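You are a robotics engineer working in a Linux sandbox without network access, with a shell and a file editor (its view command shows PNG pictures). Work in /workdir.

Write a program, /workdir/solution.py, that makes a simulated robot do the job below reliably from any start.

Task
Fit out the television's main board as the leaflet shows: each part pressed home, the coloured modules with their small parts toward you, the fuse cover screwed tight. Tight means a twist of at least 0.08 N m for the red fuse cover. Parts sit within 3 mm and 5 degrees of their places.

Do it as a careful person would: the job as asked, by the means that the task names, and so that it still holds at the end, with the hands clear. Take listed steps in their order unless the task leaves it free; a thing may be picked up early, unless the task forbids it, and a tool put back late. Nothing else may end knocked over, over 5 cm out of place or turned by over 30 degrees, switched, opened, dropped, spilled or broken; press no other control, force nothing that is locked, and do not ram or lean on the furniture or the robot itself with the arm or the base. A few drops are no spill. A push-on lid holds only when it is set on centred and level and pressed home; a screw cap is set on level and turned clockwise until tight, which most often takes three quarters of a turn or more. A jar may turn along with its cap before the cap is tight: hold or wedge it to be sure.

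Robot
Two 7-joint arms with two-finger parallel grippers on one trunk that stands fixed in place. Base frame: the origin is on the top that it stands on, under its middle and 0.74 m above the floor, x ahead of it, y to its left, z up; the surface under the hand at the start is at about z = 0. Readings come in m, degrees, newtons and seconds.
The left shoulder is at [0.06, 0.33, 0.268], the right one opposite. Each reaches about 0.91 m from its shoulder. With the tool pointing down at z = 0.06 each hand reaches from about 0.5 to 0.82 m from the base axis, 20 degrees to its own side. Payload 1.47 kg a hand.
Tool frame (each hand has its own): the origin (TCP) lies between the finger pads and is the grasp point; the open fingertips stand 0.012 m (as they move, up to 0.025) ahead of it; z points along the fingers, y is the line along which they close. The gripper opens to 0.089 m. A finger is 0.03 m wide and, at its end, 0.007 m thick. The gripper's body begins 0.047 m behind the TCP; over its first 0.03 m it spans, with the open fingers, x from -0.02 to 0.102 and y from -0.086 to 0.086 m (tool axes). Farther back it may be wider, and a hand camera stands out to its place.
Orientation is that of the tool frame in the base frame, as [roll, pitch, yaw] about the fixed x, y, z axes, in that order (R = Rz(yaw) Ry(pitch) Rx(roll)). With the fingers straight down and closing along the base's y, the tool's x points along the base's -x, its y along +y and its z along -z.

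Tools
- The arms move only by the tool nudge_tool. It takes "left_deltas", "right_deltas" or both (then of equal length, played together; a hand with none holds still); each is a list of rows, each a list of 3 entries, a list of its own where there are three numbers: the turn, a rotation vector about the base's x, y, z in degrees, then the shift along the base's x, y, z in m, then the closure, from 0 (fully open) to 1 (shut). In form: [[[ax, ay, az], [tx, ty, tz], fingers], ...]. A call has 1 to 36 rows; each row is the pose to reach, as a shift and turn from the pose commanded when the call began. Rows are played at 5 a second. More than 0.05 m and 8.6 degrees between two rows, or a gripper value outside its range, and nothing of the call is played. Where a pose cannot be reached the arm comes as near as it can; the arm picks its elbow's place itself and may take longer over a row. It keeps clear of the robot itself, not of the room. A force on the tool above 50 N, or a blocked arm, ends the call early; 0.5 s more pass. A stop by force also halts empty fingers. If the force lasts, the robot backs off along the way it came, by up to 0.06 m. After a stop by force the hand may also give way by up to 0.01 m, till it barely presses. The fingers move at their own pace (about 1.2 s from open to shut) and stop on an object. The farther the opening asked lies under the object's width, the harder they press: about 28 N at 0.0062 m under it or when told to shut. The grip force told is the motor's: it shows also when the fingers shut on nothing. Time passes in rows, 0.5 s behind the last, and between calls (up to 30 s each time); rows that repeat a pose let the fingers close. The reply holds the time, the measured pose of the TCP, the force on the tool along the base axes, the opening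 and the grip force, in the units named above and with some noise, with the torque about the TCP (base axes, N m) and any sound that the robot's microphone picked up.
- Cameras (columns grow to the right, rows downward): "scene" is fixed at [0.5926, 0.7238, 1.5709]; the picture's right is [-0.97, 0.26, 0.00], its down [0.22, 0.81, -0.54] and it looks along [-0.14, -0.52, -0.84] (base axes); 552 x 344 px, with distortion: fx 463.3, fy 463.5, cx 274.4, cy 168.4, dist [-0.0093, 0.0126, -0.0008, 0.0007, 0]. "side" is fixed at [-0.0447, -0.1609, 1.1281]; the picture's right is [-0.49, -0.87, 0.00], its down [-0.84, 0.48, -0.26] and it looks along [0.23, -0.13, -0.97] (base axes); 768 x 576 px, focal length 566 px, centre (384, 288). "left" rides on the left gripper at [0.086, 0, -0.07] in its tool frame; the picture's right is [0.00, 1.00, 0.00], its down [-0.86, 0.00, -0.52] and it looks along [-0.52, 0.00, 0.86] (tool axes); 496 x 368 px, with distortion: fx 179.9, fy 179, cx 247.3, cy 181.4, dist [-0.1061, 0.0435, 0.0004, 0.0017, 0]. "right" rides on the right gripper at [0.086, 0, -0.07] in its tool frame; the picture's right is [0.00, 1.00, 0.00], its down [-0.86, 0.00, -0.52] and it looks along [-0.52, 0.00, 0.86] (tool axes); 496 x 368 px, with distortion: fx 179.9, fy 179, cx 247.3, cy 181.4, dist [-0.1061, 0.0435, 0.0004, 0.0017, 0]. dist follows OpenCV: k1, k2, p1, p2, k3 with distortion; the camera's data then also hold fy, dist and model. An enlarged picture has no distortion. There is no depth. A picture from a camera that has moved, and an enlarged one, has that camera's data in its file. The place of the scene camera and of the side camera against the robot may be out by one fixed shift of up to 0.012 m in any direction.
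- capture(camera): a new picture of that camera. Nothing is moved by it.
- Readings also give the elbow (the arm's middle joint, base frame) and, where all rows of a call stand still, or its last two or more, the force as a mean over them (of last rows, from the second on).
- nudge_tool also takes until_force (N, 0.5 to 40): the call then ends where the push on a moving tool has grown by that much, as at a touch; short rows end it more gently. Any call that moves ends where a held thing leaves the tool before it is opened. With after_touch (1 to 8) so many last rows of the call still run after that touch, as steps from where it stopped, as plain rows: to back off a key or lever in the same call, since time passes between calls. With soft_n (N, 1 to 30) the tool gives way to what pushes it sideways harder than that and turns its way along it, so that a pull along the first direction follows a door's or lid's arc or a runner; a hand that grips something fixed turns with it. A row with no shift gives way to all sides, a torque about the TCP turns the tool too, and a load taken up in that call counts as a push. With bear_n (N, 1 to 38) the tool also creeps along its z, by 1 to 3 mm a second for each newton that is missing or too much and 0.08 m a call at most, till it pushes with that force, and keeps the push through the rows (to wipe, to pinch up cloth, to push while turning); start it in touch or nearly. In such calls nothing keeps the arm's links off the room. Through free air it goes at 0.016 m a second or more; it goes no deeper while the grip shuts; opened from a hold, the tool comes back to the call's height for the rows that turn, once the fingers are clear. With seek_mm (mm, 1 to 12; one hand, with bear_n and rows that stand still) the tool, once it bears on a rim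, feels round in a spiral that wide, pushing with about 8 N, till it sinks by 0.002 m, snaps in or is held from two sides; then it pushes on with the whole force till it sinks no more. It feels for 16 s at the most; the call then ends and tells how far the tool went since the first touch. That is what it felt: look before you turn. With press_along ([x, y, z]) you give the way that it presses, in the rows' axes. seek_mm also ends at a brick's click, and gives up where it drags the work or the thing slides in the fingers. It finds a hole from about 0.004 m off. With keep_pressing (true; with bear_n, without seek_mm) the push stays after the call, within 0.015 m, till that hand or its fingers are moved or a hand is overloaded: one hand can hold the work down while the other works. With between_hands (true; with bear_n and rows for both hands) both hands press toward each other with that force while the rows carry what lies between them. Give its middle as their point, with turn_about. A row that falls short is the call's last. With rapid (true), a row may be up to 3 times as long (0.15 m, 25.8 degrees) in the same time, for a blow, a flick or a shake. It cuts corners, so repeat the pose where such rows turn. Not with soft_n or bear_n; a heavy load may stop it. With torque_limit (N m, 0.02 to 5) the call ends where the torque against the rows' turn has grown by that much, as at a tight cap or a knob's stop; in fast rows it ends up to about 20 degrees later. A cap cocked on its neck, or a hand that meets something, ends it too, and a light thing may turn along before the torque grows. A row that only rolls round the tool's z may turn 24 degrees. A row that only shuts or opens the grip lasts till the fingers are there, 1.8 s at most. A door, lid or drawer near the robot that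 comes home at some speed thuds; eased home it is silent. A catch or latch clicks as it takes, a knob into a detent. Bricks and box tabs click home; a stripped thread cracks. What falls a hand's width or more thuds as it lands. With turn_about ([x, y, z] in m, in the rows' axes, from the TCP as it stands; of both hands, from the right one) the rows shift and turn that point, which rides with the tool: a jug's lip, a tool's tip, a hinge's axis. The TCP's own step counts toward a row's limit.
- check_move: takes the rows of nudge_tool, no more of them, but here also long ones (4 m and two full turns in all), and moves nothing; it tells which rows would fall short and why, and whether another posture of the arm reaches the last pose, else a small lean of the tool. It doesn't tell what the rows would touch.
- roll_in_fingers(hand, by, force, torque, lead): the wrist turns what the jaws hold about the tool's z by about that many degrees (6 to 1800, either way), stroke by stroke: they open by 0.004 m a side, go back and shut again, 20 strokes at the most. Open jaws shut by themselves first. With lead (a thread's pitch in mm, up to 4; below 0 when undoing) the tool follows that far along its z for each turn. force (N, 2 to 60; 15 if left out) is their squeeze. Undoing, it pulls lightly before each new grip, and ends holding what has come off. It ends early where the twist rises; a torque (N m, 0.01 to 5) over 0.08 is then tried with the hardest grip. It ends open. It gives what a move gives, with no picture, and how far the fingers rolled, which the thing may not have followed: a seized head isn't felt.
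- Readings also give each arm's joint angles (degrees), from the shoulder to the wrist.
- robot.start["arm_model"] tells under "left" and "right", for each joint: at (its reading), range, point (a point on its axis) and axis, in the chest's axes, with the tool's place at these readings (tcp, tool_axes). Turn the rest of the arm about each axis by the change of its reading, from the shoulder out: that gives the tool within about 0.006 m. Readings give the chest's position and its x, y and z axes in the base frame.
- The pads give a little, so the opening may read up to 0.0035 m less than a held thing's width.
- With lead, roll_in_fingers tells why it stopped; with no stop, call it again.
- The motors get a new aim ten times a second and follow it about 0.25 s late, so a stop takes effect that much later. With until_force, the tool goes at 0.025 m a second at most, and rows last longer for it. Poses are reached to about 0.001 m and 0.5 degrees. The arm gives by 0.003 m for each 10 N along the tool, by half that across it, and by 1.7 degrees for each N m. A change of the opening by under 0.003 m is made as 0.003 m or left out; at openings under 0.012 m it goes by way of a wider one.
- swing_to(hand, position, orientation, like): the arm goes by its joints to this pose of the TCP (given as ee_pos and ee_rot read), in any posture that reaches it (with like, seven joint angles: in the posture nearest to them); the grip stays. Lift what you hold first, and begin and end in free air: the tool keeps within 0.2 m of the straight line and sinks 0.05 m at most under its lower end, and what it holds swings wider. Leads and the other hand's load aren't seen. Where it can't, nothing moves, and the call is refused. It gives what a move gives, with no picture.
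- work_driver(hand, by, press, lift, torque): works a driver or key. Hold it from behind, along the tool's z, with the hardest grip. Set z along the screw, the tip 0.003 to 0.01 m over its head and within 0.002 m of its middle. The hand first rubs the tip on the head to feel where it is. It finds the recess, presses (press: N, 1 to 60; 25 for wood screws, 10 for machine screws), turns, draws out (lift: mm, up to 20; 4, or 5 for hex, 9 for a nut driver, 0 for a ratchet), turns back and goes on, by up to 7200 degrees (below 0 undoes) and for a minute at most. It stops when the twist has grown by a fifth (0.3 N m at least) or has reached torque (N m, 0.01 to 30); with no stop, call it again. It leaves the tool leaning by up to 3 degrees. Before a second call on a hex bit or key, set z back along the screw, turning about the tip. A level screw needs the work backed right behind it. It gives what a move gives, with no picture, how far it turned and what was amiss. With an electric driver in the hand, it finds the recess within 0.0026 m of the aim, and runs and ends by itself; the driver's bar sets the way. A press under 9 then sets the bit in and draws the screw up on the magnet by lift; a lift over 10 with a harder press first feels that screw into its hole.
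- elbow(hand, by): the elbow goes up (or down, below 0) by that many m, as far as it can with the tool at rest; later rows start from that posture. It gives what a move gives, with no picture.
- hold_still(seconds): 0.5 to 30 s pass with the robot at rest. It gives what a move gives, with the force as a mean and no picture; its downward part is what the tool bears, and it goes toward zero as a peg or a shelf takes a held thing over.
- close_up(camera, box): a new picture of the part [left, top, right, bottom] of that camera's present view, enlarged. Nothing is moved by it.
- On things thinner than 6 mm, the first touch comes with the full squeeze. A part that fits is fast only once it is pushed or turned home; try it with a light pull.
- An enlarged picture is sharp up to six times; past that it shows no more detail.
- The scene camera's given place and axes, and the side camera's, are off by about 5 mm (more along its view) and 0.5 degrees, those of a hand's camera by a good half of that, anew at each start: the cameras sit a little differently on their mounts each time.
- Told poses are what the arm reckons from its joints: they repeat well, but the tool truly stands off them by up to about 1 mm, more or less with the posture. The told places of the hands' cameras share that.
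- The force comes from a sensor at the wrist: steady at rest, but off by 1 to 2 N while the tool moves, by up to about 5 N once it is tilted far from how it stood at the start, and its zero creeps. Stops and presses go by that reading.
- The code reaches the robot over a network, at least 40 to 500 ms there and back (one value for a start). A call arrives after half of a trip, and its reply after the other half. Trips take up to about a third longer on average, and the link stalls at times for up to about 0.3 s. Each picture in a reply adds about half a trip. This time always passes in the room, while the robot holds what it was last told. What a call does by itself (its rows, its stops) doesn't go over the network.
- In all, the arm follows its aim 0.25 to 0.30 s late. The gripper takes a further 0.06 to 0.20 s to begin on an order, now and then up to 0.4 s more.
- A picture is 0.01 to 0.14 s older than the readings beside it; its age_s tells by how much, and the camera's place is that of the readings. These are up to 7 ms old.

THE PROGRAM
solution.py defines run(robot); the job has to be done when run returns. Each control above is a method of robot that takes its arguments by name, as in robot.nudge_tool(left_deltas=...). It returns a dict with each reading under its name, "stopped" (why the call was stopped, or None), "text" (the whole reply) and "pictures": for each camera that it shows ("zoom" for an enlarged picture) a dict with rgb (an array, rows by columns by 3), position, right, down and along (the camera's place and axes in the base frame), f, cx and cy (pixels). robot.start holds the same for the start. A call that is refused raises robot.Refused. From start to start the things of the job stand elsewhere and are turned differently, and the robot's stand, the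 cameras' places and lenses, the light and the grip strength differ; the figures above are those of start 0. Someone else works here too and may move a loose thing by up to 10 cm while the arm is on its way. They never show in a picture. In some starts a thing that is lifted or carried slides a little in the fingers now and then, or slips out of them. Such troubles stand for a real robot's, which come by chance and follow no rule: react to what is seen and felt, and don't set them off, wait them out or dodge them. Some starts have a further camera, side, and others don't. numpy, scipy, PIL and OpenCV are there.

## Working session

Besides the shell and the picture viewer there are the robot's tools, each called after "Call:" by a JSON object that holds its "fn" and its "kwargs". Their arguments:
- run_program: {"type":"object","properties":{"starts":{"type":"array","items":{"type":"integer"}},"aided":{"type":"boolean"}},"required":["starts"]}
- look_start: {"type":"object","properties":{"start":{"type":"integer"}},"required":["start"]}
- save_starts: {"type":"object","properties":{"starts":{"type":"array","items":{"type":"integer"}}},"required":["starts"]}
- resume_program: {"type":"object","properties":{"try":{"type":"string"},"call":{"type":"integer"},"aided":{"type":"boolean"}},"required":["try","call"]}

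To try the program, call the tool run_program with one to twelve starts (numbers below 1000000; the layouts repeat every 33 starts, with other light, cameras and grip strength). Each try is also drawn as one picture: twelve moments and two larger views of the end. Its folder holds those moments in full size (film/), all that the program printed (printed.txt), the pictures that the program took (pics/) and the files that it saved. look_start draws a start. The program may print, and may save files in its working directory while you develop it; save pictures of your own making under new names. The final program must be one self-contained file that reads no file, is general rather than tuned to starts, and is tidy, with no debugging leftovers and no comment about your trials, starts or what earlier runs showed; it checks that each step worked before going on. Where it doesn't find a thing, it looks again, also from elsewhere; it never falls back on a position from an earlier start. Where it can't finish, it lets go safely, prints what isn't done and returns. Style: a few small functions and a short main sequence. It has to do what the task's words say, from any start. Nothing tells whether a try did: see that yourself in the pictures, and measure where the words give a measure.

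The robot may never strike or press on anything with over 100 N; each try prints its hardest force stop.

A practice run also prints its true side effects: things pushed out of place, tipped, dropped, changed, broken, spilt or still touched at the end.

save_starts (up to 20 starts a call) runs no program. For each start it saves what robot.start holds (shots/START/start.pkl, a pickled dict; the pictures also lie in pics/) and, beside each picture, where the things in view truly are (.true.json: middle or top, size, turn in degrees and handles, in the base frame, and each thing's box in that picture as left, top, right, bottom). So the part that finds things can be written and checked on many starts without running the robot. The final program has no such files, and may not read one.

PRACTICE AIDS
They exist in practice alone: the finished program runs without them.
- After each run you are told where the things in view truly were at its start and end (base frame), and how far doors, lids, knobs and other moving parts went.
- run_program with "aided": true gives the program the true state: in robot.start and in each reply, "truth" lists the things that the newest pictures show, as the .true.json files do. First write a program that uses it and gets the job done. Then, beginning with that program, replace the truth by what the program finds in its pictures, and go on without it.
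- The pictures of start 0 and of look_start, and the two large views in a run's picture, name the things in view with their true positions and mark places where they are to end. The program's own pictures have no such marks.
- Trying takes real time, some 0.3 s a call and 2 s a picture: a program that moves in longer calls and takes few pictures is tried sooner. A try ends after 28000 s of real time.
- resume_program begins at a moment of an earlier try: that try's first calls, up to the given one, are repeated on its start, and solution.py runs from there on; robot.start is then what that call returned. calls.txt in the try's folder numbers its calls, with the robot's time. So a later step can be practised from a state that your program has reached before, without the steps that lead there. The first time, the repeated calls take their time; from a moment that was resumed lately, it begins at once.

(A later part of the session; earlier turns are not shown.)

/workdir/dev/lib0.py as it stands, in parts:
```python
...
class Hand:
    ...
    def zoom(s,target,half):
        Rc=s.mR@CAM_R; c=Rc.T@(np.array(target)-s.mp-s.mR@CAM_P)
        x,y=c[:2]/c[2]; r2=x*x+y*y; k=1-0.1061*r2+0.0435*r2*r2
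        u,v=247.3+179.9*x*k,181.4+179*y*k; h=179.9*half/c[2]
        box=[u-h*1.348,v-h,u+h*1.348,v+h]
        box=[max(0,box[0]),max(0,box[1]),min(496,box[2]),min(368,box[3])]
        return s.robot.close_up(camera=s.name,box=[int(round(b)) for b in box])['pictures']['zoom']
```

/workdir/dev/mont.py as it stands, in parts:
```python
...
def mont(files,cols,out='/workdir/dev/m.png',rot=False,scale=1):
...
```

```bash
cd /workdir && cat src/30_vision.py src/40_motion.py src/50_cell.py dev/core.py dev/build.py dev/s8.py dev/mont.py
```

```text
# ---------------------------------------------------------------- pictures

class View:
    """An enlarged (so undistorted) picture and the pose of its camera."""

    def __init__(self, picture, mount=np.eye(4)):
        axes = Rotation.from_matrix(np.column_stack([picture[k] for k in ("right", "down", "along")]))
        self.told = pose(picture["position"], axes.as_matrix())
        self.pose = self.told @ mount
        self.f, self.centre = picture["f"], np.array([picture["cx"], picture["cy"]])
        self.rgb = picture["rgb"]
        self.size = np.array(self.rgb.shape[1::-1])
        level = cv2.GaussianBlur(np.log(self.rgb.astype(np.float32) + 25), (0, 0), 0.8)
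        self.slopes = [cv2.Scharr(level, -1, *order, scale=1 / 32) for order in ((1, 0), (0, 1))]

    @property
    def eye(self):
        return self.pose[:3, 3]

    def project(self, points):
        local = apply(inverse(self.pose), points)
        return local[..., :2] / np.maximum(local[..., 2:], 1e-6) * self.f + self.centre

    def rays(self, pixels):
        return np.c_[(pixels - self.centre) / self.f, np.ones(len(pixels))] @ self.pose[:3, :3].T

    def shows(self, pixels, border=2):
        return ((pixels > border) & (pixels < self.size - 1 - border)).all(-1)


def sample(image, pixels):
    return cv2.remap(image, pixels.astype(np.float32), None, cv2.INTER_LINEAR, borderMode=cv2.BORDER_REPLICATE)


def visible_edges(view, solids, T, others):
    """Edge points of the solids (their own frame) that the view shows, with directions and weights."""
    eye = apply(inverse(T), view.eye)
    point, inset, along, contour = (np.concatenate(a) for a in zip(*(s.outline(eye) for s in solids)))
    keep = np.flatnonzero(view.shows(view.project(apply(T, point)), 4))
    rays = apply(T, point[keep]) - view.eye
    depth, _ = cast([(solids, T), *others], view.eye, rays)
    keep = keep[(1 - depth) * np.linalg.norm(rays, axis=1) < 0.3 * MM]
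    return (point + inset)[keep], along[keep], np.where(contour[keep], 1.0, 0.5)


def edge_steps(view, points, along, reach):
    """Search across each edge point: its pixel and normal, and the place and strength of the steps found."""
    pixels = view.project(points)
    tangent = unit(view.project(points + along * 0.1 * MM) - pixels)
    normal = tangent[:, ::-1] * [1, -1]
    offsets = np.arange(-reach - 1, reach + 2)
    lines = pixels[:, None] + offsets[:, None] * normal[:, None]
    du, dv = (sum(sample(image, lines + k * tangent[:, None]) for k in (-2, 0, 2)) / 3 for image in view.slopes)
    across, lengthwise = (((du * way[:, :1, None] + dv * way[:, 1:, None]) ** 2).sum(2) for way in (normal, tangent))
    step = np.sqrt(np.maximum(across - 3 * lengthwise, 0))
    before, here, after = step[:, :-2], step[:, 1:-1], step[:, 2:]
    peak = (here > before) & (here >= after)
    where = offsets[1:-1] + peak * 0.5 * (before - after) / np.minimum(before - 2 * here + after, -1e-9)
    return pixels, normal, where, peak * here ** 2 / (here ** 2 + 0.03 ** 2)


def align(solids, T, shots, leeway, reaches=(4, 2, 1)):
    """Move a model onto the edges in the shots, (view, other bodies) pairs, searching so many mm around them.

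    Returns the pose and the share of the model's edges that was found."""
    prior = T
    for reach in reaches:
        marks = []
        for view, others in shots:
            points, along, weight = visible_edges(view, solids, T, others)
            if len(points) > 5:
                per_mm = MM * view.f / np.linalg.norm(apply(T, points) - view.eye, axis=1).mean()
                width = max(2, round(reach * per_mm))
                marks.append((view, points, weight, width,
                              *edge_steps(view, apply(T, points), along @ T[:3, :3].T, width)))
        if not marks:
            return T, 0.0
        for narrow in (0.6, 0.5, 0.4, 0.35, 0.3, 0.3):
            normal_matrix, pull = np.diag(leeway ** -2.0), step_between(T, prior) / leeway ** 2
            found = total = 0.0
            for view, points, weight, width, pixels, normal, where, strength in marks:
                world, sigma = apply(T, points), max(0.7, narrow * width)
                now = view.project(world)
                miss = where - ((now - pixels) * normal).sum(1, keepdims=True)
                share = strength * np.exp(-0.5 * (miss / sigma) ** 2)
                support = share.sum(1)
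                miss = (share * miss).sum(1) / (support + 1e-9)
                trust = weight * support / (support + 0.15) / (2 * sigma) ** 2
                gradient = np.c_[normal * view.f, -(normal * (now - view.centre)).sum(1)] @ view.pose[:3, :3].T
                gradient /= (world - view.eye) @ view.pose[:3, 2:3]
                jacobian = np.c_[gradient, np.cross(world - T[:3, 3], gradient)]
                normal_matrix += jacobian.T @ (jacobian * trust[:, None])
                pull += jacobian.T @ (miss * trust)
                found, total = found + weight @ share.max(1), total + weight.sum()
            T = displaced(T, np.linalg.solve(normal_matrix, pull))
    return T, found / total
# ---------------------------------------------------------------- moving an arm

class Setback(Exception):
    """A step didn't go as planned."""


class Arm:
    def __init__(self, robot, side):
        self.robot, self.side = robot, side
        self.mount = np.eye(4)      # the camera's true pose from its told one
        self.closure = 0.0
        self.read(robot.start)

    def read(self, reply):
        def reading(name):
            return np.array(reply[f"{self.side}_{name}"], float)
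        self.tcp = pose(reading("ee_pos"), Rotation.from_euler("xyz", reading("ee_rot"), degrees=True).as_matrix())
        self.joints = reading("joint angles") * SENSE[self.side]
        self.force, self.torque, self.opening = reading("contact_force"), reading("torque"), float(reading("opening"))
        self.stopped = reply.get("stopped")
        self.heard = " ".join(line for line in reply.get("text", "").split("\n") if line.startswith("heard"))
        return reply

    def call(self, control, **arguments):
        self.stopped = None
        try:
            return self.read(getattr(self.robot, control)(**arguments))
        except self.robot.Refused as refusal:
            raise Setback(f"{control} was refused: {refusal}") from None

    def play(self, steps, **options):
        rows = [[np.degrees(step[3:]).tolist(), step[:3].tolist(), self.closure] for step in steps]
        self.call("nudge_tool", **{f"{self.side}_deltas": rows}, **options)

    def slide(self, goal, pace=25 * MM, settle=1, **options):
        """Go straight to the goal, so far a row."""
        step = step_between(self.tcp, goal)
        count = max(1, int(np.ceil(max(np.linalg.norm(step[:3]) / pace, np.degrees(np.linalg.norm(step[3:])) / 6))))
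        count = min(count, 36 - settle)
        self.play([step * min(1, row / count) for row in range(1, count + settle + 1)], **options)

    def set_opening(self, opening):
        self.closure = float(np.clip(1 - opening / WIDEST, 0, 1))
        self.play([np.zeros(6)])

    def swing(self, joints, goal=None):
        """One straight move of the joints; it fails if the tool doesn't arrive."""
        goal = tool_pose(self.side, joints) if goal is None else goal
        self.call("swing_to", hand=self.side, position=goal[:3, 3].tolist(), like=(joints * SENSE[self.side]).tolist(),
                  orientation=Rotation.from_matrix(goal[:3, :3]).as_euler("xyz", degrees=True).tolist())
        if self.stopped or np.linalg.norm(self.tcp[:3, 3] - goal[:3, 3]) > 10 * MM:
            raise Setback(f"the {self.side} arm didn't arrive: {self.stopped}")

    def hops(self, goal, least):
        """Split a straight move of the joints till the tool keeps close to a straight line in each piece."""
        for count in range(least, 8):
            line = np.linspace(self.joints, goal, 8 * count + 1)
            path = (links(self.side, line)[:, 7] @ TOOL)[:, :3, 3]
            chords = np.concatenate([np.linspace(a, b, 9)[:-1] for a, b in zip(path[::8], path[8::8])])
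            if np.linalg.norm(path[:-1] - chords, axis=1).max() < 0.1 and (chords - path[:-1])[:, 2].max() < 0.035:
                break
        return line[8::8]

    def snapshot(self, points=None):
        """An enlarged picture that takes in the points, or the whole view."""
        lens = self.robot.start["pictures"][self.side]
        size = np.array(lens["rgb"].shape[1::-1])
        low, high = np.zeros(2), size
        if points is not None:
            local = apply(inverse(self.tcp @ CAMERA @ self.mount), points)
            flat = np.clip(local[:, :2] / np.maximum(local[:, 2:], 0.01), -1.4, 1.4)
            bulge = np.polyval([*lens["dist"][1::-1], 1], (flat ** 2).sum(1, keepdims=True))
            pixels = flat * bulge * lens["f"] + [lens["cx"], lens["cy"]]
            low = np.clip(pixels.min(0), 0, size - 20)
            high = np.clip(pixels.max(0), low + 20, size)
        box = np.round([*low, *high]).astype(int).tolist()
        return View(self.robot.close_up(camera=self.side, box=box)["pictures"]["zoom"], self.mount)
# ---------------------------------------------------------------- the work cell

CRUISE = 95 * MM        # between jobs the hands and their loads keep above this
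NO_POINTS = np.empty((0, 3))


class Cell:
    """The two arms and what is known of the things round them."""

    def __init__(self, robot):
        self.arms = [Arm(robot, side) for side in SHOULDER]
        self.board = self.leaflet = None
        self.parts = []
        self.rng = np.random.default_rng(0)

    def other(self, arm):
        return self.arms[arm is self.arms[0]]

    def fixtures(self):
        bodies = [(STAND, np.eye(4))]
        if self.board is not None:
            bodies += [(TABLE + SURROUNDS + TRAYS + BOARD, self.board), (LEAFLET, self.leaflet @ LEAFLET_LEAN)]
        return bodies

    def obstacles(self, arm, bodies, other_at=PARKED):
        hand = hand_balls(WIDEST)
        hand = hand[hand[:, 3] > 0]
        balls = np.c_[arm_balls(self.other(arm).side, other_at[None], hand)[0], np.r_[LINK_BALLS[:, 3], hand[:, 3]]]
        return Obstacles(self.fixtures() + bodies, np.vstack([MAST, balls]))

    def airspace(self, arm, other_at=PARKED):
        return self.obstacles(arm, [([block(UNKNOWN, 4000, 4000, (0, CRUISE / MM))], np.eye(4))], other_at)

    def travel(self, arm, goal, load=NO_POINTS):
        """Swing the arm to the goal posture along a clear way, with the other arm out of it."""
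        other = self.other(arm)
        if goal is not PARKED and stride(other.joints, PARKED) > 0.1:
            self.travel(other, PARKED)
        airspace, trouble = self.airspace(arm, other.joints), "no clear way"
        for attempt in range(6):
            way = find_way(arm.side, arm.joints, goal, hand_balls(arm.opening, load), airspace, self.rng, attempt > 1)
            try:
                for corner in way or []:
                    for hop in arm.hops(corner, least=1 + attempt % 3):
                        arm.swing(hop)
                if way:
                    return
            except Setback as setback:
                if arm.stopped:
                    raise
                trouble = setback
        raise Setback(f"the {arm.side} arm can't get there: {trouble}")

    def viewpoint(self, arm, target, distance, yaws=range(0, 360, 30), leans=(0, 20, -20), accept=None):
        """The best (cost, posture) from which the arm's camera sees the target from that far, or None."""
        airspace, hand, found = self.airspace(arm), hand_balls(WIDEST), []
        for lean, yaw in itertools.product(leans, yaws):
            T = turn(Z, yaw) @ DOWN @ turn(Y, lean)
            eye = T @ CAMERA
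            T[:3, 3] = target - distance * eye[:3, :3] @ unit(np.array([0, -0.3, 1])) - eye[:3, 3]
            if airspace.hand_gaps([T], hand)[0] > SAFE and (accept is None or accept((T @ CAMERA)[:3, 3])):
                best = reachable(arm.side, [T], hand, airspace, arm.joints)
                if best:
                    found.append((best[0] + abs(lean) / 200, best[1]))
        return min(found, key=lambda option: option[0], default=None)
import glob,json,pickle,sys,time
sys.path.insert(0,'/workdir/dev')
for _f in sorted(glob.glob('/workdir/src/[0-8]*.py')): exec(compile(open(_f).read(),_f,'exec'))
from mont import mont
np.set_printoptions(precision=4,suppress=True,linewidth=200)
def pic(f):
    d=json.load(open(f[:-4]+'.json')); d['rgb']=cv2.imread(f)[...,::-1].copy(); return d
def draw(view,bodies,K=2,others=(),crop=None):
    im=cv2.resize(view.rgb[...,::-1],None,fx=K,fy=K,interpolation=cv2.INTER_CUBIC); allp=[]
    for solids,T in bodies:
        p,a,w=visible_edges(view,solids,T,others)
        uv=(view.project(apply(T,p))+0.5)*K-0.5; allp+=list(uv)
        for q,ww in zip(uv,w): cv2.circle(im,tuple(int(round(c*16)) for c in q),14,(0,255,0) if ww>.7 else (255,0,255),-1,cv2.LINE_AA,4)
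    if crop and allp:
        lo=np.maximum(np.min(allp,0)-crop,0).astype(int); hi=(np.max(allp,0)+crop).astype(int); im=im[lo[1]:hi[1],lo[0]:hi[0]]
    return im
def fit_dims(make,dims,items,sig=3.0,reaches=(2,1,1,0.6),fixed=(),leeway=None,verbose=True):
    """items: list of [T,views]; make(dims)->solids. Joint fit of dims and each item's pose."""
    keys=[k for k in dims if k not in fixed]; dims=dict(dims); d0=dict(dims); n=len(keys)
    leeway=spread([5,5,0.3],[.1,.1,5]) if leeway is None else leeway; T0=[it[0] for it in items]
    for reach in reaches:
        base=make(dims); pert=[make({**dims,k:dims[k]+1e-3}) for k in keys]; rows=[]
        for ii,(T,views) in enumerate(items):
            for v in views:
                eye=apply(inverse(T),v.eye)
                def pts(solids):
                    out=[]
                    for s,b in zip(solids,base):
                        if s.edges.shape!=b.edges.shape: s=b
                        o=s.outline(eye); ob=b.outline(eye)
                        if len(o[0])!=len(ob[0]): o=ob
                        out.append(o[0]+o[1])
                    return np.concatenate(out)
                allp=pts(base); p,a,w=visible_edges(v,base,T,getattr(v,'others',()))
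                if len(p)<5: continue
                from scipy.spatial import cKDTree
                idx=cKDTree(allp).query(p)[1]
                per=MM*v.f/np.linalg.norm(apply(T,p)-v.eye,axis=1).mean(); width=max(2,round(reach*per))
                pix,nor,where,st=edge_steps(v,apply(T,p),a@T[:3,:3].T,width)
                J=np.zeros((len(p),n+6*len(items)))
                for j in range(n):
                    ch=[i for i,(s,b) in enumerate(zip(pert[j],base)) if s.edges.shape!=b.edges.shape or s.bevel!=b.bevel or not np.array_equal(s.edges,b.edges)]
                    if ch: J[:,j]=((v.project(apply(T,pts([pert[j][i] if i in ch else base[i] for i in range(len(base))])[idx]))-pix)*nor).sum(1)/1e-3
                for j in range(6): J[:,n+6*ii+j]=((v.project(apply(displaced(T,np.eye(6)[j]*1e-6),p))-pix)*nor).sum(1)/1e-6
                rows.append((J,where,st,w,width))
        x=np.zeros(n+6*len(items)); pw=np.r_[np.full(n,sig),np.tile(leeway,len(items))]**-2.
        xp=np.r_[[d0[k]-dims[k] for k in keys],np.concatenate([step_between(it[0],t0) for it,t0 in zip(items,T0)])]
        for narrow in (.6,.5,.4,.35,.3,.3,.3,.3):
            A=np.diag(pw); b=pw*(xp-x); fs=0;tt=0
            for J,where,st,w,width in rows:
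                sg=max(.7,narrow*width); miss=where-(J@x)[:,None]; sh=st*np.exp(-.5*(miss/sg)**2); su=sh.sum(1); m=(sh*miss).sum(1)/(su+1e-9); tr=w*su/(su+.15)/(2*sg)**2
                A+=J.T@(J*tr[:,None]); b+=J.T@(m*tr); fs+=w@sh.max(1); tt+=w.sum()
            x+=np.linalg.solve(A,b)
        for j,k in enumerate(keys): dims[k]+=x[j]
        for ii,it in enumerate(items): it[0]=displaced(it[0],x[n+6*ii:n+6*ii+6])
    sd=np.sqrt(np.diag(np.linalg.inv(A)))
    if verbose: print('support %.2f'%(fs/tt),' '.join('%s=%.2f%s'%(k,dims[k],'?' if sd[j]>0.3 else '') for j,k in enumerate(keys)))
    return dims
def dataset(run):
    d=pickle.load(open(run+'/data.pkl','rb'))
    for v in d['views']: v['pic']['rgb']=cv2.imdecode(v['pic']['rgb'],1)
    return d
import sys,glob
extra=sys.argv[1:]
files=sorted(glob.glob('/workdir/src/[0-8]*.py'))+(extra or glob.glob('/workdir/src/9*.py'))
parts=[open(f).read().rstrip()+'\n' for f in files]
open('/workdir/solution.py','w').write('\n\n'.join(parts))
import time,os,pickle
def run(robot):
    np.set_printoptions(precision=1,suppress=True,linewidth=200)
    out=open('log.txt','w'); data=[]
    def P(*a): print(*a,file=out,flush=True)
    t0=time.time(); cell=Cell(robot)
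    red=[t for t in robot.start['truth'] if t['name'].startswith('red pl')][0]['centre']; B=pose([red[0]+.013,red[1]-.282,0])
    truth={}
    def snap(a,tag,pts=None):
        v=a.snapshot(pts); k=len(data)
        data.append(dict(tag=tag,side=a.side,tcp=a.tcp,joints={b.side:b.joints for b in cell.arms},opening=a.opening,pic=dict(rgb=cv2.imencode('.png',v.rgb)[1],position=v.told[:3,3],right=v.told[:3,0],down=v.told[:3,1],along=v.told[:3,2],f=v.f,cx=v.centre[0],cy=v.centre[1])))
    rd=Arm.read
    def read(self,r):
        for t in r.get('truth',[]): truth[(t['name'],tuple(np.round(t['centre'],2)))]=t
        return rd(self,r)
    Arm.read=read
    def box(c,hx,hy): return np.array([np.add(c,[a*hx,b*hy,0]) for a in (-1,0,1) for b in (-1,0,1)])
    for a in cell.arms: cell.travel(a,PARKED)
    for a in cell.arms: snap(a,'wide'); snap(a,'bench',box([.4,-.15,0],.3,.5))
    cell.board=B; cell.leaflet=B@pose([.14,0,0])
    for a in cell.arms:
        for k,yaw in enumerate((0,90,180,270)):
            c=apply(B,[0,0,.03]); r=cell.viewpoint(a,c,0.25,yaws=(yaw-30,yaw,yaw+30))
            if r is None: P('no view',a.side,yaw); continue
            try: cell.travel(a,r[1])
            except Setback as e: P(e); continue
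            a.play([np.zeros(6)]); snap(a,'board',box(c,.115,.185))
    for a in cell.arms: cell.travel(a,PARKED)
    for a in cell.arms:
        for u in (-.16,.19):
            for v in ((.33,0) if a.side=='left' else (0,-.37)): snap(a,'survey',box(apply(B,[u,v,0]),.2,.22))
    pickle.dump(dict(B=B,views=data,truth=list(truth.values())),open('data.pkl','wb'))
    P('wall',time.time()-t0)
    if os.getcwd().endswith('start0'):
        a=cell.arms[0]; Q=turn(Z,-90)@DOWN; up=pose([0,0,.1]); src=B@pose([-.013,.282,0.069])@Q; h=hand_balls(WIDEST)
        cell.leaflet=B@pose([.2,0,0])
        q=np.array([-17.3,30.3,-52.2,102.7,-152.7,-60.3,10.4]); q2=np.array([-30.5,28.5,-34.2,97.2,-72.3,1.2,-70.8])
        cell.travel(a,q); a.set_opening(.03); a.slide(src); a.set_opening(0); a.slide(tool_pose('left',q))
        def tr(tag,goal):
            try: a.swing(goal); P(tag,'ok',a.joints-goal,tool_pose('left',goal)[:3,3]*1000); return True
            except Setback as e: P(tag,e,goal,tool_pose('left',goal)[:3,3]*1000); return False
        for f in (1,.9,1.15,.7,.5,.25,2):
            if tr(f'frac {f}',q+(q2-q)*f): tr('back',q)
        T=tool_pose('left',q); O=cell.airspace(a)
        for lean in (30,-30,60,-60):
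            r=reachable('left',[pose([0,0,.05])@T@turn(Y,lean)],h,O,a.joints)
            if r: tr(f'lean {lean}',r[1])
        T=pose([.2,.25,.15])@DOWN; cell.travel(a,reachable('left',[T],h,O,a.joints)[1]); cell.travel(a,reachable('left',[pose([.45,0.1,.15])@turn(Z,180)@DOWN],h,O,a.joints)[1])
        try: a.swing(a.joints,pose([0,0,-.06])@a.tcp); P('low ok'); a.swing(a.joints,pose([0,0,-.02])@a.tcp); P('low2 ok',a.tcp[2,3]); a.swing(a.joints,pose([0,0,-.013])@a.tcp); P('into ok',a.force)
        except Setback as e: P('low',e,a.tcp[2,3])
import sys,cv2,numpy as np,glob
def mont(files,cols,out='/workdir/dev/m.png',rot=False,scale=1):
    T=[]
    for f in files:
        im=cv2.imread(f) if isinstance(f,str) else f
        if rot: im=cv2.rotate(im,cv2.ROTATE_180)
        if scale!=1: im=cv2.resize(im,None,fx=scale,fy=scale,interpolation=cv2.INTER_AREA if scale<1 else cv2.INTER_CUBIC)
        im=im.copy()
        if isinstance(f,str): cv2.putText(im,f.split('/')[-1][:3],(3,15),0,.5,(0,255,255),1)
        T.append(im)
    h=max(t.shape[0] for t in T); w=max(t.shape[1] for t in T)
    T=[cv2.copyMakeBorder(t,0,h-t.shape[0],0,w-t.shape[1],cv2.BORDER_CONSTANT) for t in T]
    while len(T)%cols: T.append(np.zeros_like(T[0]))
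    cv2.imwrite(out,np.vstack([np.hstack(T[i:i+cols]) for i in range(0,len(T),cols)]))
if __name__=='__main__':
    run,cols=sys.argv[1],int(sys.argv[2]); rot='r' in sys.argv[4:]; sc=[float(a[1:]) for a in sys.argv[4:] if a.startswith('s')]
    ids=[]
    for a in sys.argv[3].split(','):
        ids+=list(range(int(a.split('-')[0]),int(a.split('-')[-1])+1))
    d=glob.glob(f'/workdir/runs/{run}*')[0]
    mont([f for i in ids for f in sorted(glob.glob(f'{d}/pics/{i:03d}_*.png'))],cols,rot=rot,scale=sc[0] if sc else 1)
```

View /workdir/dev/m.png

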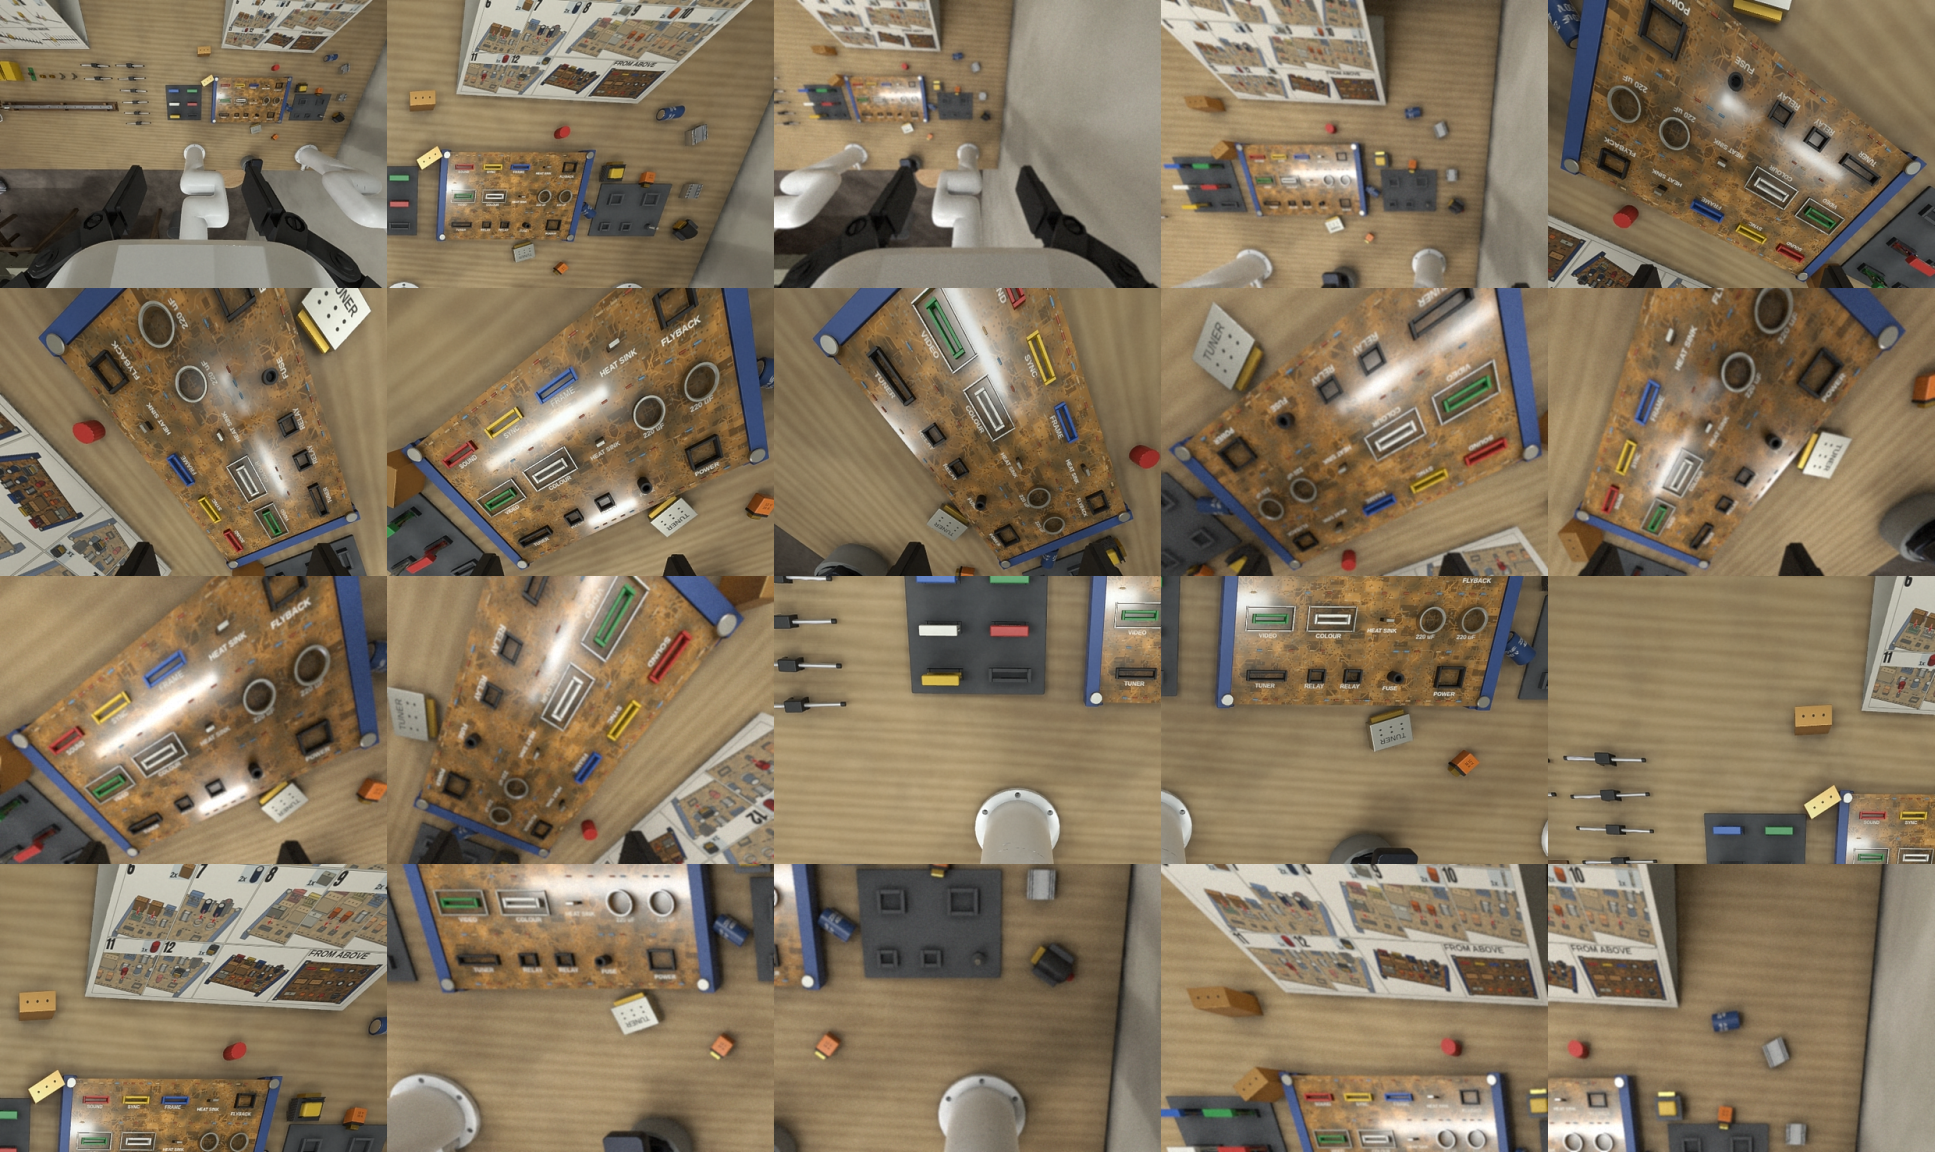

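View /workdir/start0/pics/000_scene.png

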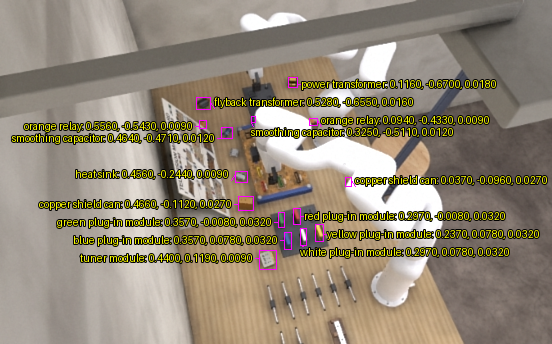

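```bash
cd /workdir && cat dev/layouts.py dev/room.py dev/fit_parts.py dev/fit_board.py dev/ortho.py; ls runs; ls shots/0 shots/0/pics; cat runs/013_start0/log.txt | cut -c1-250
```

```text
import json,glob,collections,pickle,numpy as np,cv2
def things(s):
    th={}
    for f in glob.glob(f'/workdir/shots/{s}/pics/*.true.json'):
        for t in json.load(open(f))['things']:
            th[(t['name'],tuple(t['centre']))]=t
    return list(th.values())
if __name__=='__main__':
    names=collections.Counter()
    for s in range(33):
        T=things(s)
        for t in T: names[(t['name'],tuple(t['size']),t['tilt'])]+=1
        red=[t for t in T if t['name'].startswith('red pl')][0]
        odd=[(t['name'][:8],t['tilt'],t['foot_top_z']) for t in T if ('plug' not in t['name'] and 'long fuse' not in t['name'] and (t['tilt'] not in (0,90) or abs(t['foot_top_z'][0])>0.0005 or abs(t['foot_top_z'][1]-(t['size'][1] if t['tilt']==90 else t['size'][2]))>0.0015))]
        print(s,red['centre'],red['yaw'],odd)
    for k,v in sorted(names.items()): print(k,v)
import sys; sys.path.insert(0,'/workdir/dev')
from ortho import *
from layouts import things
from mont import mont
def board(s): 
    r=[t for t in things(s) if t['name'].startswith('red pl')][0]['centre']; return np.array([r[0]+0.013,r[1]-0.282,0])
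if __name__=='__main__':
    st=[];S=1000
    for s in range(33):
        d=load(f'shots/{s}/pics/000_side.png')
        if d['p'][2]<1: continue
        st.append(rect(d,board(s)+[0.6,1.0,0],[0,-1,0],[-1,0,0],(1800,1100),S))
    st=np.array(st); N=len(st)
    white=(st.min(-1)>170)&(st.max(-1).astype(int)-st.min(-1)<35); st[white]=0
    n=(st.max(-1)==0).sum(0); st.sort(0); idx=np.minimum(n+(N-n)//2,N-1)
    im=np.take_along_axis(st,idx[None,...,None].repeat(3,-1),0)[0]
    cv2.imwrite('dev/m.png',grid(im,S,1.0,-1,0.6,-1,step=0.05,lab=2))
from core import *
def mountpose(r,t): return pose(np.array(t)*MM,Rotation.from_rotvec(r,degrees=True).as_matrix())
MR=mountpose((0.29,-0.13,-0.21),(-4.2,1.4,-1.5))
def V(run,ids,m): return [View(pic(glob.glob(f'runs/{run}*/pics/{i:03d}_zoom.png')[0]),m) for i in ids]
def lying(c,heading,h,t): return pose([c[0],c[1],t/2*MM])@turn(Z,heading)@turn(Y,90)@pose([0,0,-h/2*MM])
def fly(d): return [block(0,d['fx'],d['fy'],(0,d['fh']),bevel=0.8),drum(0,d['D'],(d['fh'],d['h1']),bevel=d['b']),drum(0,d['tD'],(d['h1'],60),bevel=1.5),
   block(0,d['cx'],(d['ci'],d['cy']/2),(d['c0'],d['c1']),bevel=1.2),block(0,d['cx'],(-d['cy']/2,-d['ci']),(d['c0'],d['c1']),bevel=1.2)]
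def cap(d): return [drum(0,d['D'],(0,d['h']),bevel=1.0)]
def sink(d): return [block(0,d['cx'],d['cy'],(0,d['h']))]+[block(0,d['fx'],d['t'],(0,d['h']),at=(0,s*d[k])) for s in (1,-1) for k in ('y1','y2','y3')]+[block(0,d['wx'],2*d['y3'],(0,d['h']))]
def relay(d): return [block(0,d['fx'],d['fy'],(0,d['fh']),bevel=0.8),block(0,d['bx'],d['by'],(d['fh'],d['bh']),bevel=.5),block(0,d['x'],d['y'],(d['bh'],d['h']),bevel=1.2)]
def power(d): return [block(0,d['fx'],d['fy'],(0,d['fh']),bevel=0.8),block(0,d['px'],d['py'],(d['fh'],d['c0'])),block(0,d['x'],d['y'],(d['c0'],d['h'])),
   block(0,d['px2'],d['py2'],(d['a0'],d['a1'])),block(0,d['px2'],d['py2'],(d['b0'],d['b1'])),block(0,d['kx'],d['ky'],(d['a1'],d['b0']),bevel=3)]
def cover(d): return [drum(0,d['D'],(0,d['h']))]
def fuse(d): return [drum(0,d['D'],(d['hh'],d['h'])),drum(0,d['HD'],(6,d['hh']))]
J={'fly':(fly,dict(fx=18,fy=24,fh=7,D=31,h1=50,tD=11,cx=12,ci=13,cy=46,c0=11,c1=45,b=2),[((.528,-.655),(20,24,28))],60,31),
'cap':(cap,dict(D=24.4,h=42),[((.464,-.471),(32,36,39))],42,24.4),
'sink':(sink,dict(cx=10,cy=16,h=34,fx=18,t=1.2,y1=9,y2=12.2,y3=15.4,wx=3),[((.456,-.244),(44,47)),((.452,-.372),(53,56))],34,18),
'relay':(relay,dict(fx=12,fy=16,fh=7,bx=18,by=22,bh=11,x=17.5,y=21.5,h=35),[((.556,-.543),(62,65))],35,18),
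'power':(power,dict(fx=22,fy=28,fh=7,px=36,py=30,c0=9,x=18,y=44,h=45,px2=36,py2=30,a0=13.5,a1=15,b0=36,b1=37.5,kx=34,ky=28),[((.116,-.67),(70,73,76))],45,36),
'cover':(cover,dict(D=22,h=25),[((.62,-.54),(82,86))],0,0),'fuse':(fuse,dict(D=6,h=38,HD=14,hh=20),[((.237,-.675),(90,94,97))],0,0)}
if __name__=='__main__':
  ims=[]
  for k,(mk,d,its,h,t) in J.items():
    items=[]
    for c,ids in its:
        vs=V('006',ids,MR); best=None
        if k in('cover','sink'):
            # triangulate the picture's blob roughly by trying offsets
            offs=[(a,b) for a in np.arange(-.024,.025,.006) for b in np.arange(-.024,.025,.006)] if (k=='cover' or ids[0]==53) else [(0,0)]
        else: offs=[(0,0)]
        for o in offs:
          for hd in (range(0,360,10 if len(offs)==1 else 1000) if h else [0]):
            if k=='sink' and len(offs)>1: hd=70
            T=lying(np.add(c,o),hd,h,t) if h else pose([*np.add(c,o),0])
            T,sc=align(mk(d),T,[(v,()) for v in vs],spread([4,4,.3],[.1,.1,10 if h else .01]),(4,2,1))
            if best is None or sc>best[0]: best=(sc,T,hd)
        print(k,best[0],best[2],apply(best[1],[0,0,h/2*MM])); items.append([best[1],vs])
    d=fit_dims(mk,d,items,sig=2,leeway=spread([3,3,.5 if h else .01],[.3,.3,5 if h else .01]))
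    ims+=[cv2.resize(draw(v,[(mk(d),it[0])]),None,fx=.6,fy=.6,interpolation=cv2.INTER_AREA)[:,80:-80] for it in items for v in it[1]]
  mont(ims,5,scale=0.9)
from core import *
V,x=pickle.load(open('/workdir/dev/boardviews.pkl','rb'))
views=[]
for d in V:
    v=View(d); v.pose=pose(d['p'],d['R']); views.append(v)
B=pose([0.31,-0.29,0])
def collar(d):
    return [block(0,d['ox'],d['oy'],(29,d['h'])),block(0,d['ix'],d['iy'],(d['h']-0.01,d['h']+0.01))]
def ring(d): return [drum(0,d['o'],(29,d['h'])),drum(0,d['i'],(d['h']-.01,d['h']+.01))]
def tab(d): return [block(0,d['ox'],d['oy'],(29,d['h']))]
def screw(d): return [drum(0,d['o'],(d['l'],d['h']),bevel=0.6)]
S={'red':(72.4,125.5,collar,dict(ox=11.4,oy=44,ix=6.6,iy=39,h=36)),'yellow':(72.7,58.5,collar,dict(ox=11.4,oy=44,ix=6.6,iy=39,h=36)),'blue':(72.7,-8.8,collar,dict(ox=11.4,oy=44,ix=6.6,iy=39,h=36)),
'green':(5.3,122.3,collar,dict(ox=11.4,oy=44,ix=6.6,iy=39,h=36)),'white':(5.5,45.3,collar,dict(ox=11.4,oy=44,ix=6.6,iy=39,h=36)),
'can1':(5.2,121,collar,dict(ox=30,oy=60,ix=27.6,iy=57.6,h=35)),'can2':(5.4,44.7,collar,dict(ox=30,oy=60,ix=27.6,iy=57.6,h=35)),
'fly':(73,-127.5,collar,dict(ox=24,oy=30,ix=19,iy=25,h=36)),'tuner':(-66,120.5,collar,dict(ox=13.6,oy=52,ix=8.6,iy=47,h=36)),
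'rel1':(-66,56.2,collar,dict(ox=17.6,oy=21,ix=12.6,iy=16,h=36)),'rel2':(-66,8.8,collar,dict(ox=17.6,oy=21,ix=12.6,iy=16,h=36)),'pow':(-65.5,-119,collar,dict(ox=28,oy=34,ix=23,iy=29,h=36)),
'cap1':(5.6,-79,ring,dict(o=31.6,i=28,h=38)),'cap2':(5.8,-131.7,ring,dict(o=31.6,i=28,h=38)),'fuse':(-66,-45.7,ring,dict(o=13,i=7,h=46)),
'hs1':(73,-69,tab,dict(ox=4,oy=9.6,h=47)),'hs2':(5.5,-21.6,tab,dict(ox=4,oy=9.6,h=47)),
's1':(97,168,screw,dict(o=15.5,l=37,h=40)),'s2':(-97,168,screw,dict(o=15.5,l=37,h=40)),'s3':(97,-168,screw,dict(o=15.5,l=37,h=40)),'s4':(-97,-168,screw,dict(o=15.5,l=37,h=40))}
ims=[];bodies=[]
for k,(u,w,mk,d) in S.items():
    it=[[B@pose([u*MM,w*MM,0]),views]]; print(k,end=' ')
    d=fit_dims(mk,d,it,reaches=(3,2,1,0.6),leeway=spread([3,3,.001],[.001,.001,.001]),verbose=False)
    print((it[0][0][:2,3]-B[:2,3])*1000,{a:round(float(b),2) for a,b in d.items()}); bodies.append((mk(d),it[0][0]))
mont([draw(views[i],bodies) for i in (7,9,11,20)],2)
import sys; sys.path.insert(0,'/workdir/dev')
from ba import *
def rect(d,O,U,W,size,S):
    """picture of the plane O + U*col/S + W*row/S"""
    K=np.array([[d['f'],0,d['cx']],[0,d['f'],d['cy']],[0,0,1]])
    H=K@d['R'].T@np.column_stack([np.array(U)/S,np.array(W)/S,np.array(O)-d['p']])
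    return cv2.warpPerspective(d['rgb'][...,::-1],H,size,flags=cv2.WARP_INVERSE_MAP|cv2.INTER_CUBIC)
def grid(im,S,u0,du,w0,dw,step=0.01,lab=2):
    im=im.copy(); o=im.copy(); h,w=im.shape[:2]
    for k in range(-200,200):
        c=int(round((k*step-u0)*du*S)); r=int(round((k*step-w0)*dw*S))
        if 0<=c<w: cv2.line(o,(c,0),(c,h),(255,255,0),1)
        if 0<=r<h: cv2.line(o,(0,r),(w,r),(255,255,0),1)
    im=cv2.addWeighted(im,.75,o,.25,0)
    for k in range(-200,200,lab):
        c=int(round((k*step-u0)*du*S)); r=int(round((k*step-w0)*dw*S))
        if 0<=c<w: cv2.putText(im,str(int(round(k*step*1000))),(c-10,12),0,.4,(0,255,255),1)
        if 0<=r<h: cv2.putText(im,str(int(round(k*step*1000))),(0,r+4),0,.4,(0,255,255),1)
    return im
if __name__=='__main__':
    V,x=pickle.load(open('dev/boardviews.pkl','rb')); S=5000
    st=np.array([rect(d,[0.41,-0.1,0.036],[0,-1,0],[-1,0,0],(2000,1100),S) for d in V[:36]])
    n=(st.max(-1)==0).sum(0); st.sort(0); idx=np.minimum(n+(36-n)//2,35)
    im=np.take_along_axis(st,idx[None,...,None].repeat(3,-1),0)[0]
    cv2.imwrite('dev/m.png',grid(im,S,0.2,-1,0.11,-1))
002_start1
004_start0
005_start0
006_start0
007_start0
008_start0
009_start0
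010_start0
011_start0
011_start12
013_start0
013_start15
013_start18
013_start2
013_start21
013_start24
013_start25
013_start27
013_start3
013_start6
013_start8
013_start9
shots/0:
pics
start.pkl

shots/0/pics:
000_left.json
000_left.png
000_left.true.json
000_right.json
000_right.png
000_right.true.json
000_scene.json
000_scene.png
000_scene.true.json
000_side.json
000_side.png
000_side.true.json
wall 44.05152726173401
frac 1 swing_to was refused: it found no way there; nothing moved [-30.5  28.5 -34.2  97.2 -72.3   1.2 -70.8] [ 469.5 -271.3  271.7]
frac 0.9 swing_to was refused: it found no way there; nothing moved [-29.2  28.7 -36.   97.8 -80.3  -4.9 -62.7] [ 483.4 -249.8  261.6]
frac 1.15 swing_to was refused: it found no way there; nothing moved [-32.5  28.2 -31.5  96.4 -60.2  10.4 -83. ] [ 441.5 -294.1  276.6]
frac 0.7 ok [ 0.2  0.2 -0.2 -0.3 -0.6 -0.1  0.8] [ 492.7 -196.7  228.9]
back ok [ 0.9  0.4 -1.3  0.2  0.7 -0.2 -0.5] [297.1  -8.4 149.2]
frac 0.5 ok [-0.7 -0.1  0.9 -0.4 -0.4  0.   0.1] [ 471.1 -137.1  189.1]
back ok [ 0.4  0.3 -0.8  0.1  0.6 -0.2 -0.6] [297.1  -8.4 149.2]
frac 0.25 ok [ 0.3  0.1 -0.3 -0.   0.1 -0.1 -0.2] [400.4 -65.9 151.1]
back ok [ 0.7  0.4 -1.2  0.2  0.9 -0.2 -0.9] [297.1  -8.4 149.2]
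frac 2 swing_to was refused: it found no way there; nothing moved [ -43.7   26.7  -16.2   91.7    8.1   62.7 -152. ] [ 382.6 -164.7  171.7]
lean 30 swing_to was refused: it found no way there; nothing moved [ -64.9   12.1    2.3  106.5   12.8   88.3 -156. ] [297.1  -8.4 199.2]
lean -30 ok [-0.   1.2 -1.   0.4  2.3 -0.4 -2.2] [297.1  -8.4 199.2]
lean 60 swing_to was refused: it found no way there; nothing moved [  86.7  -41.5 -144.4   81.8    9.   114.5 -144. ] [297.1  -8.4 199.2]
lean -60 ok [ 0.2  0.2 -0.9  0.6  3.2  0.3 -4. ] [297.1  -8.4 199.2]
```

```bash
cd /workdir && ls runs/006_start0/pics | grep zoom.png | cut -c1-3 | tr '\n' ' '; echo; ls runs/007_start0/pics | grep zoom.png | cut -c1-3 | tr '\n' ' '; python3 - <<'E'
import sys,glob; sys.path.insert(0,'dev')
from mont import mont
f=[x for x in sorted(glob.glob('runs/007_start0/pics/*zoom.png')) if int(x.split('/')[-1][:3])>=75]
g=[glob.glob(f'runs/006_start0/pics/{i:03d}_zoom.png')[0] for i in (32,36,39,44,47,53,56,82,90,94)]
mont(f+g,5,scale=0.78)
E
```

```text
005 006 007 008 009 010 011 012 013 014 015 016 020 024 028 032 036 039 044 047 053 056 062 065 070 073 076 082 086 090 094 097 
007 008 009 010 011 012 018 019 020 021 022 023 028 029 030 031 032 033 039 040 041 042 043 044 050 051 052 053 054 055 063 064 065 066 067 068 075 076 077 078 084 085 086 087 093 094 095 096 102 103 104 105 110 112 113 
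```

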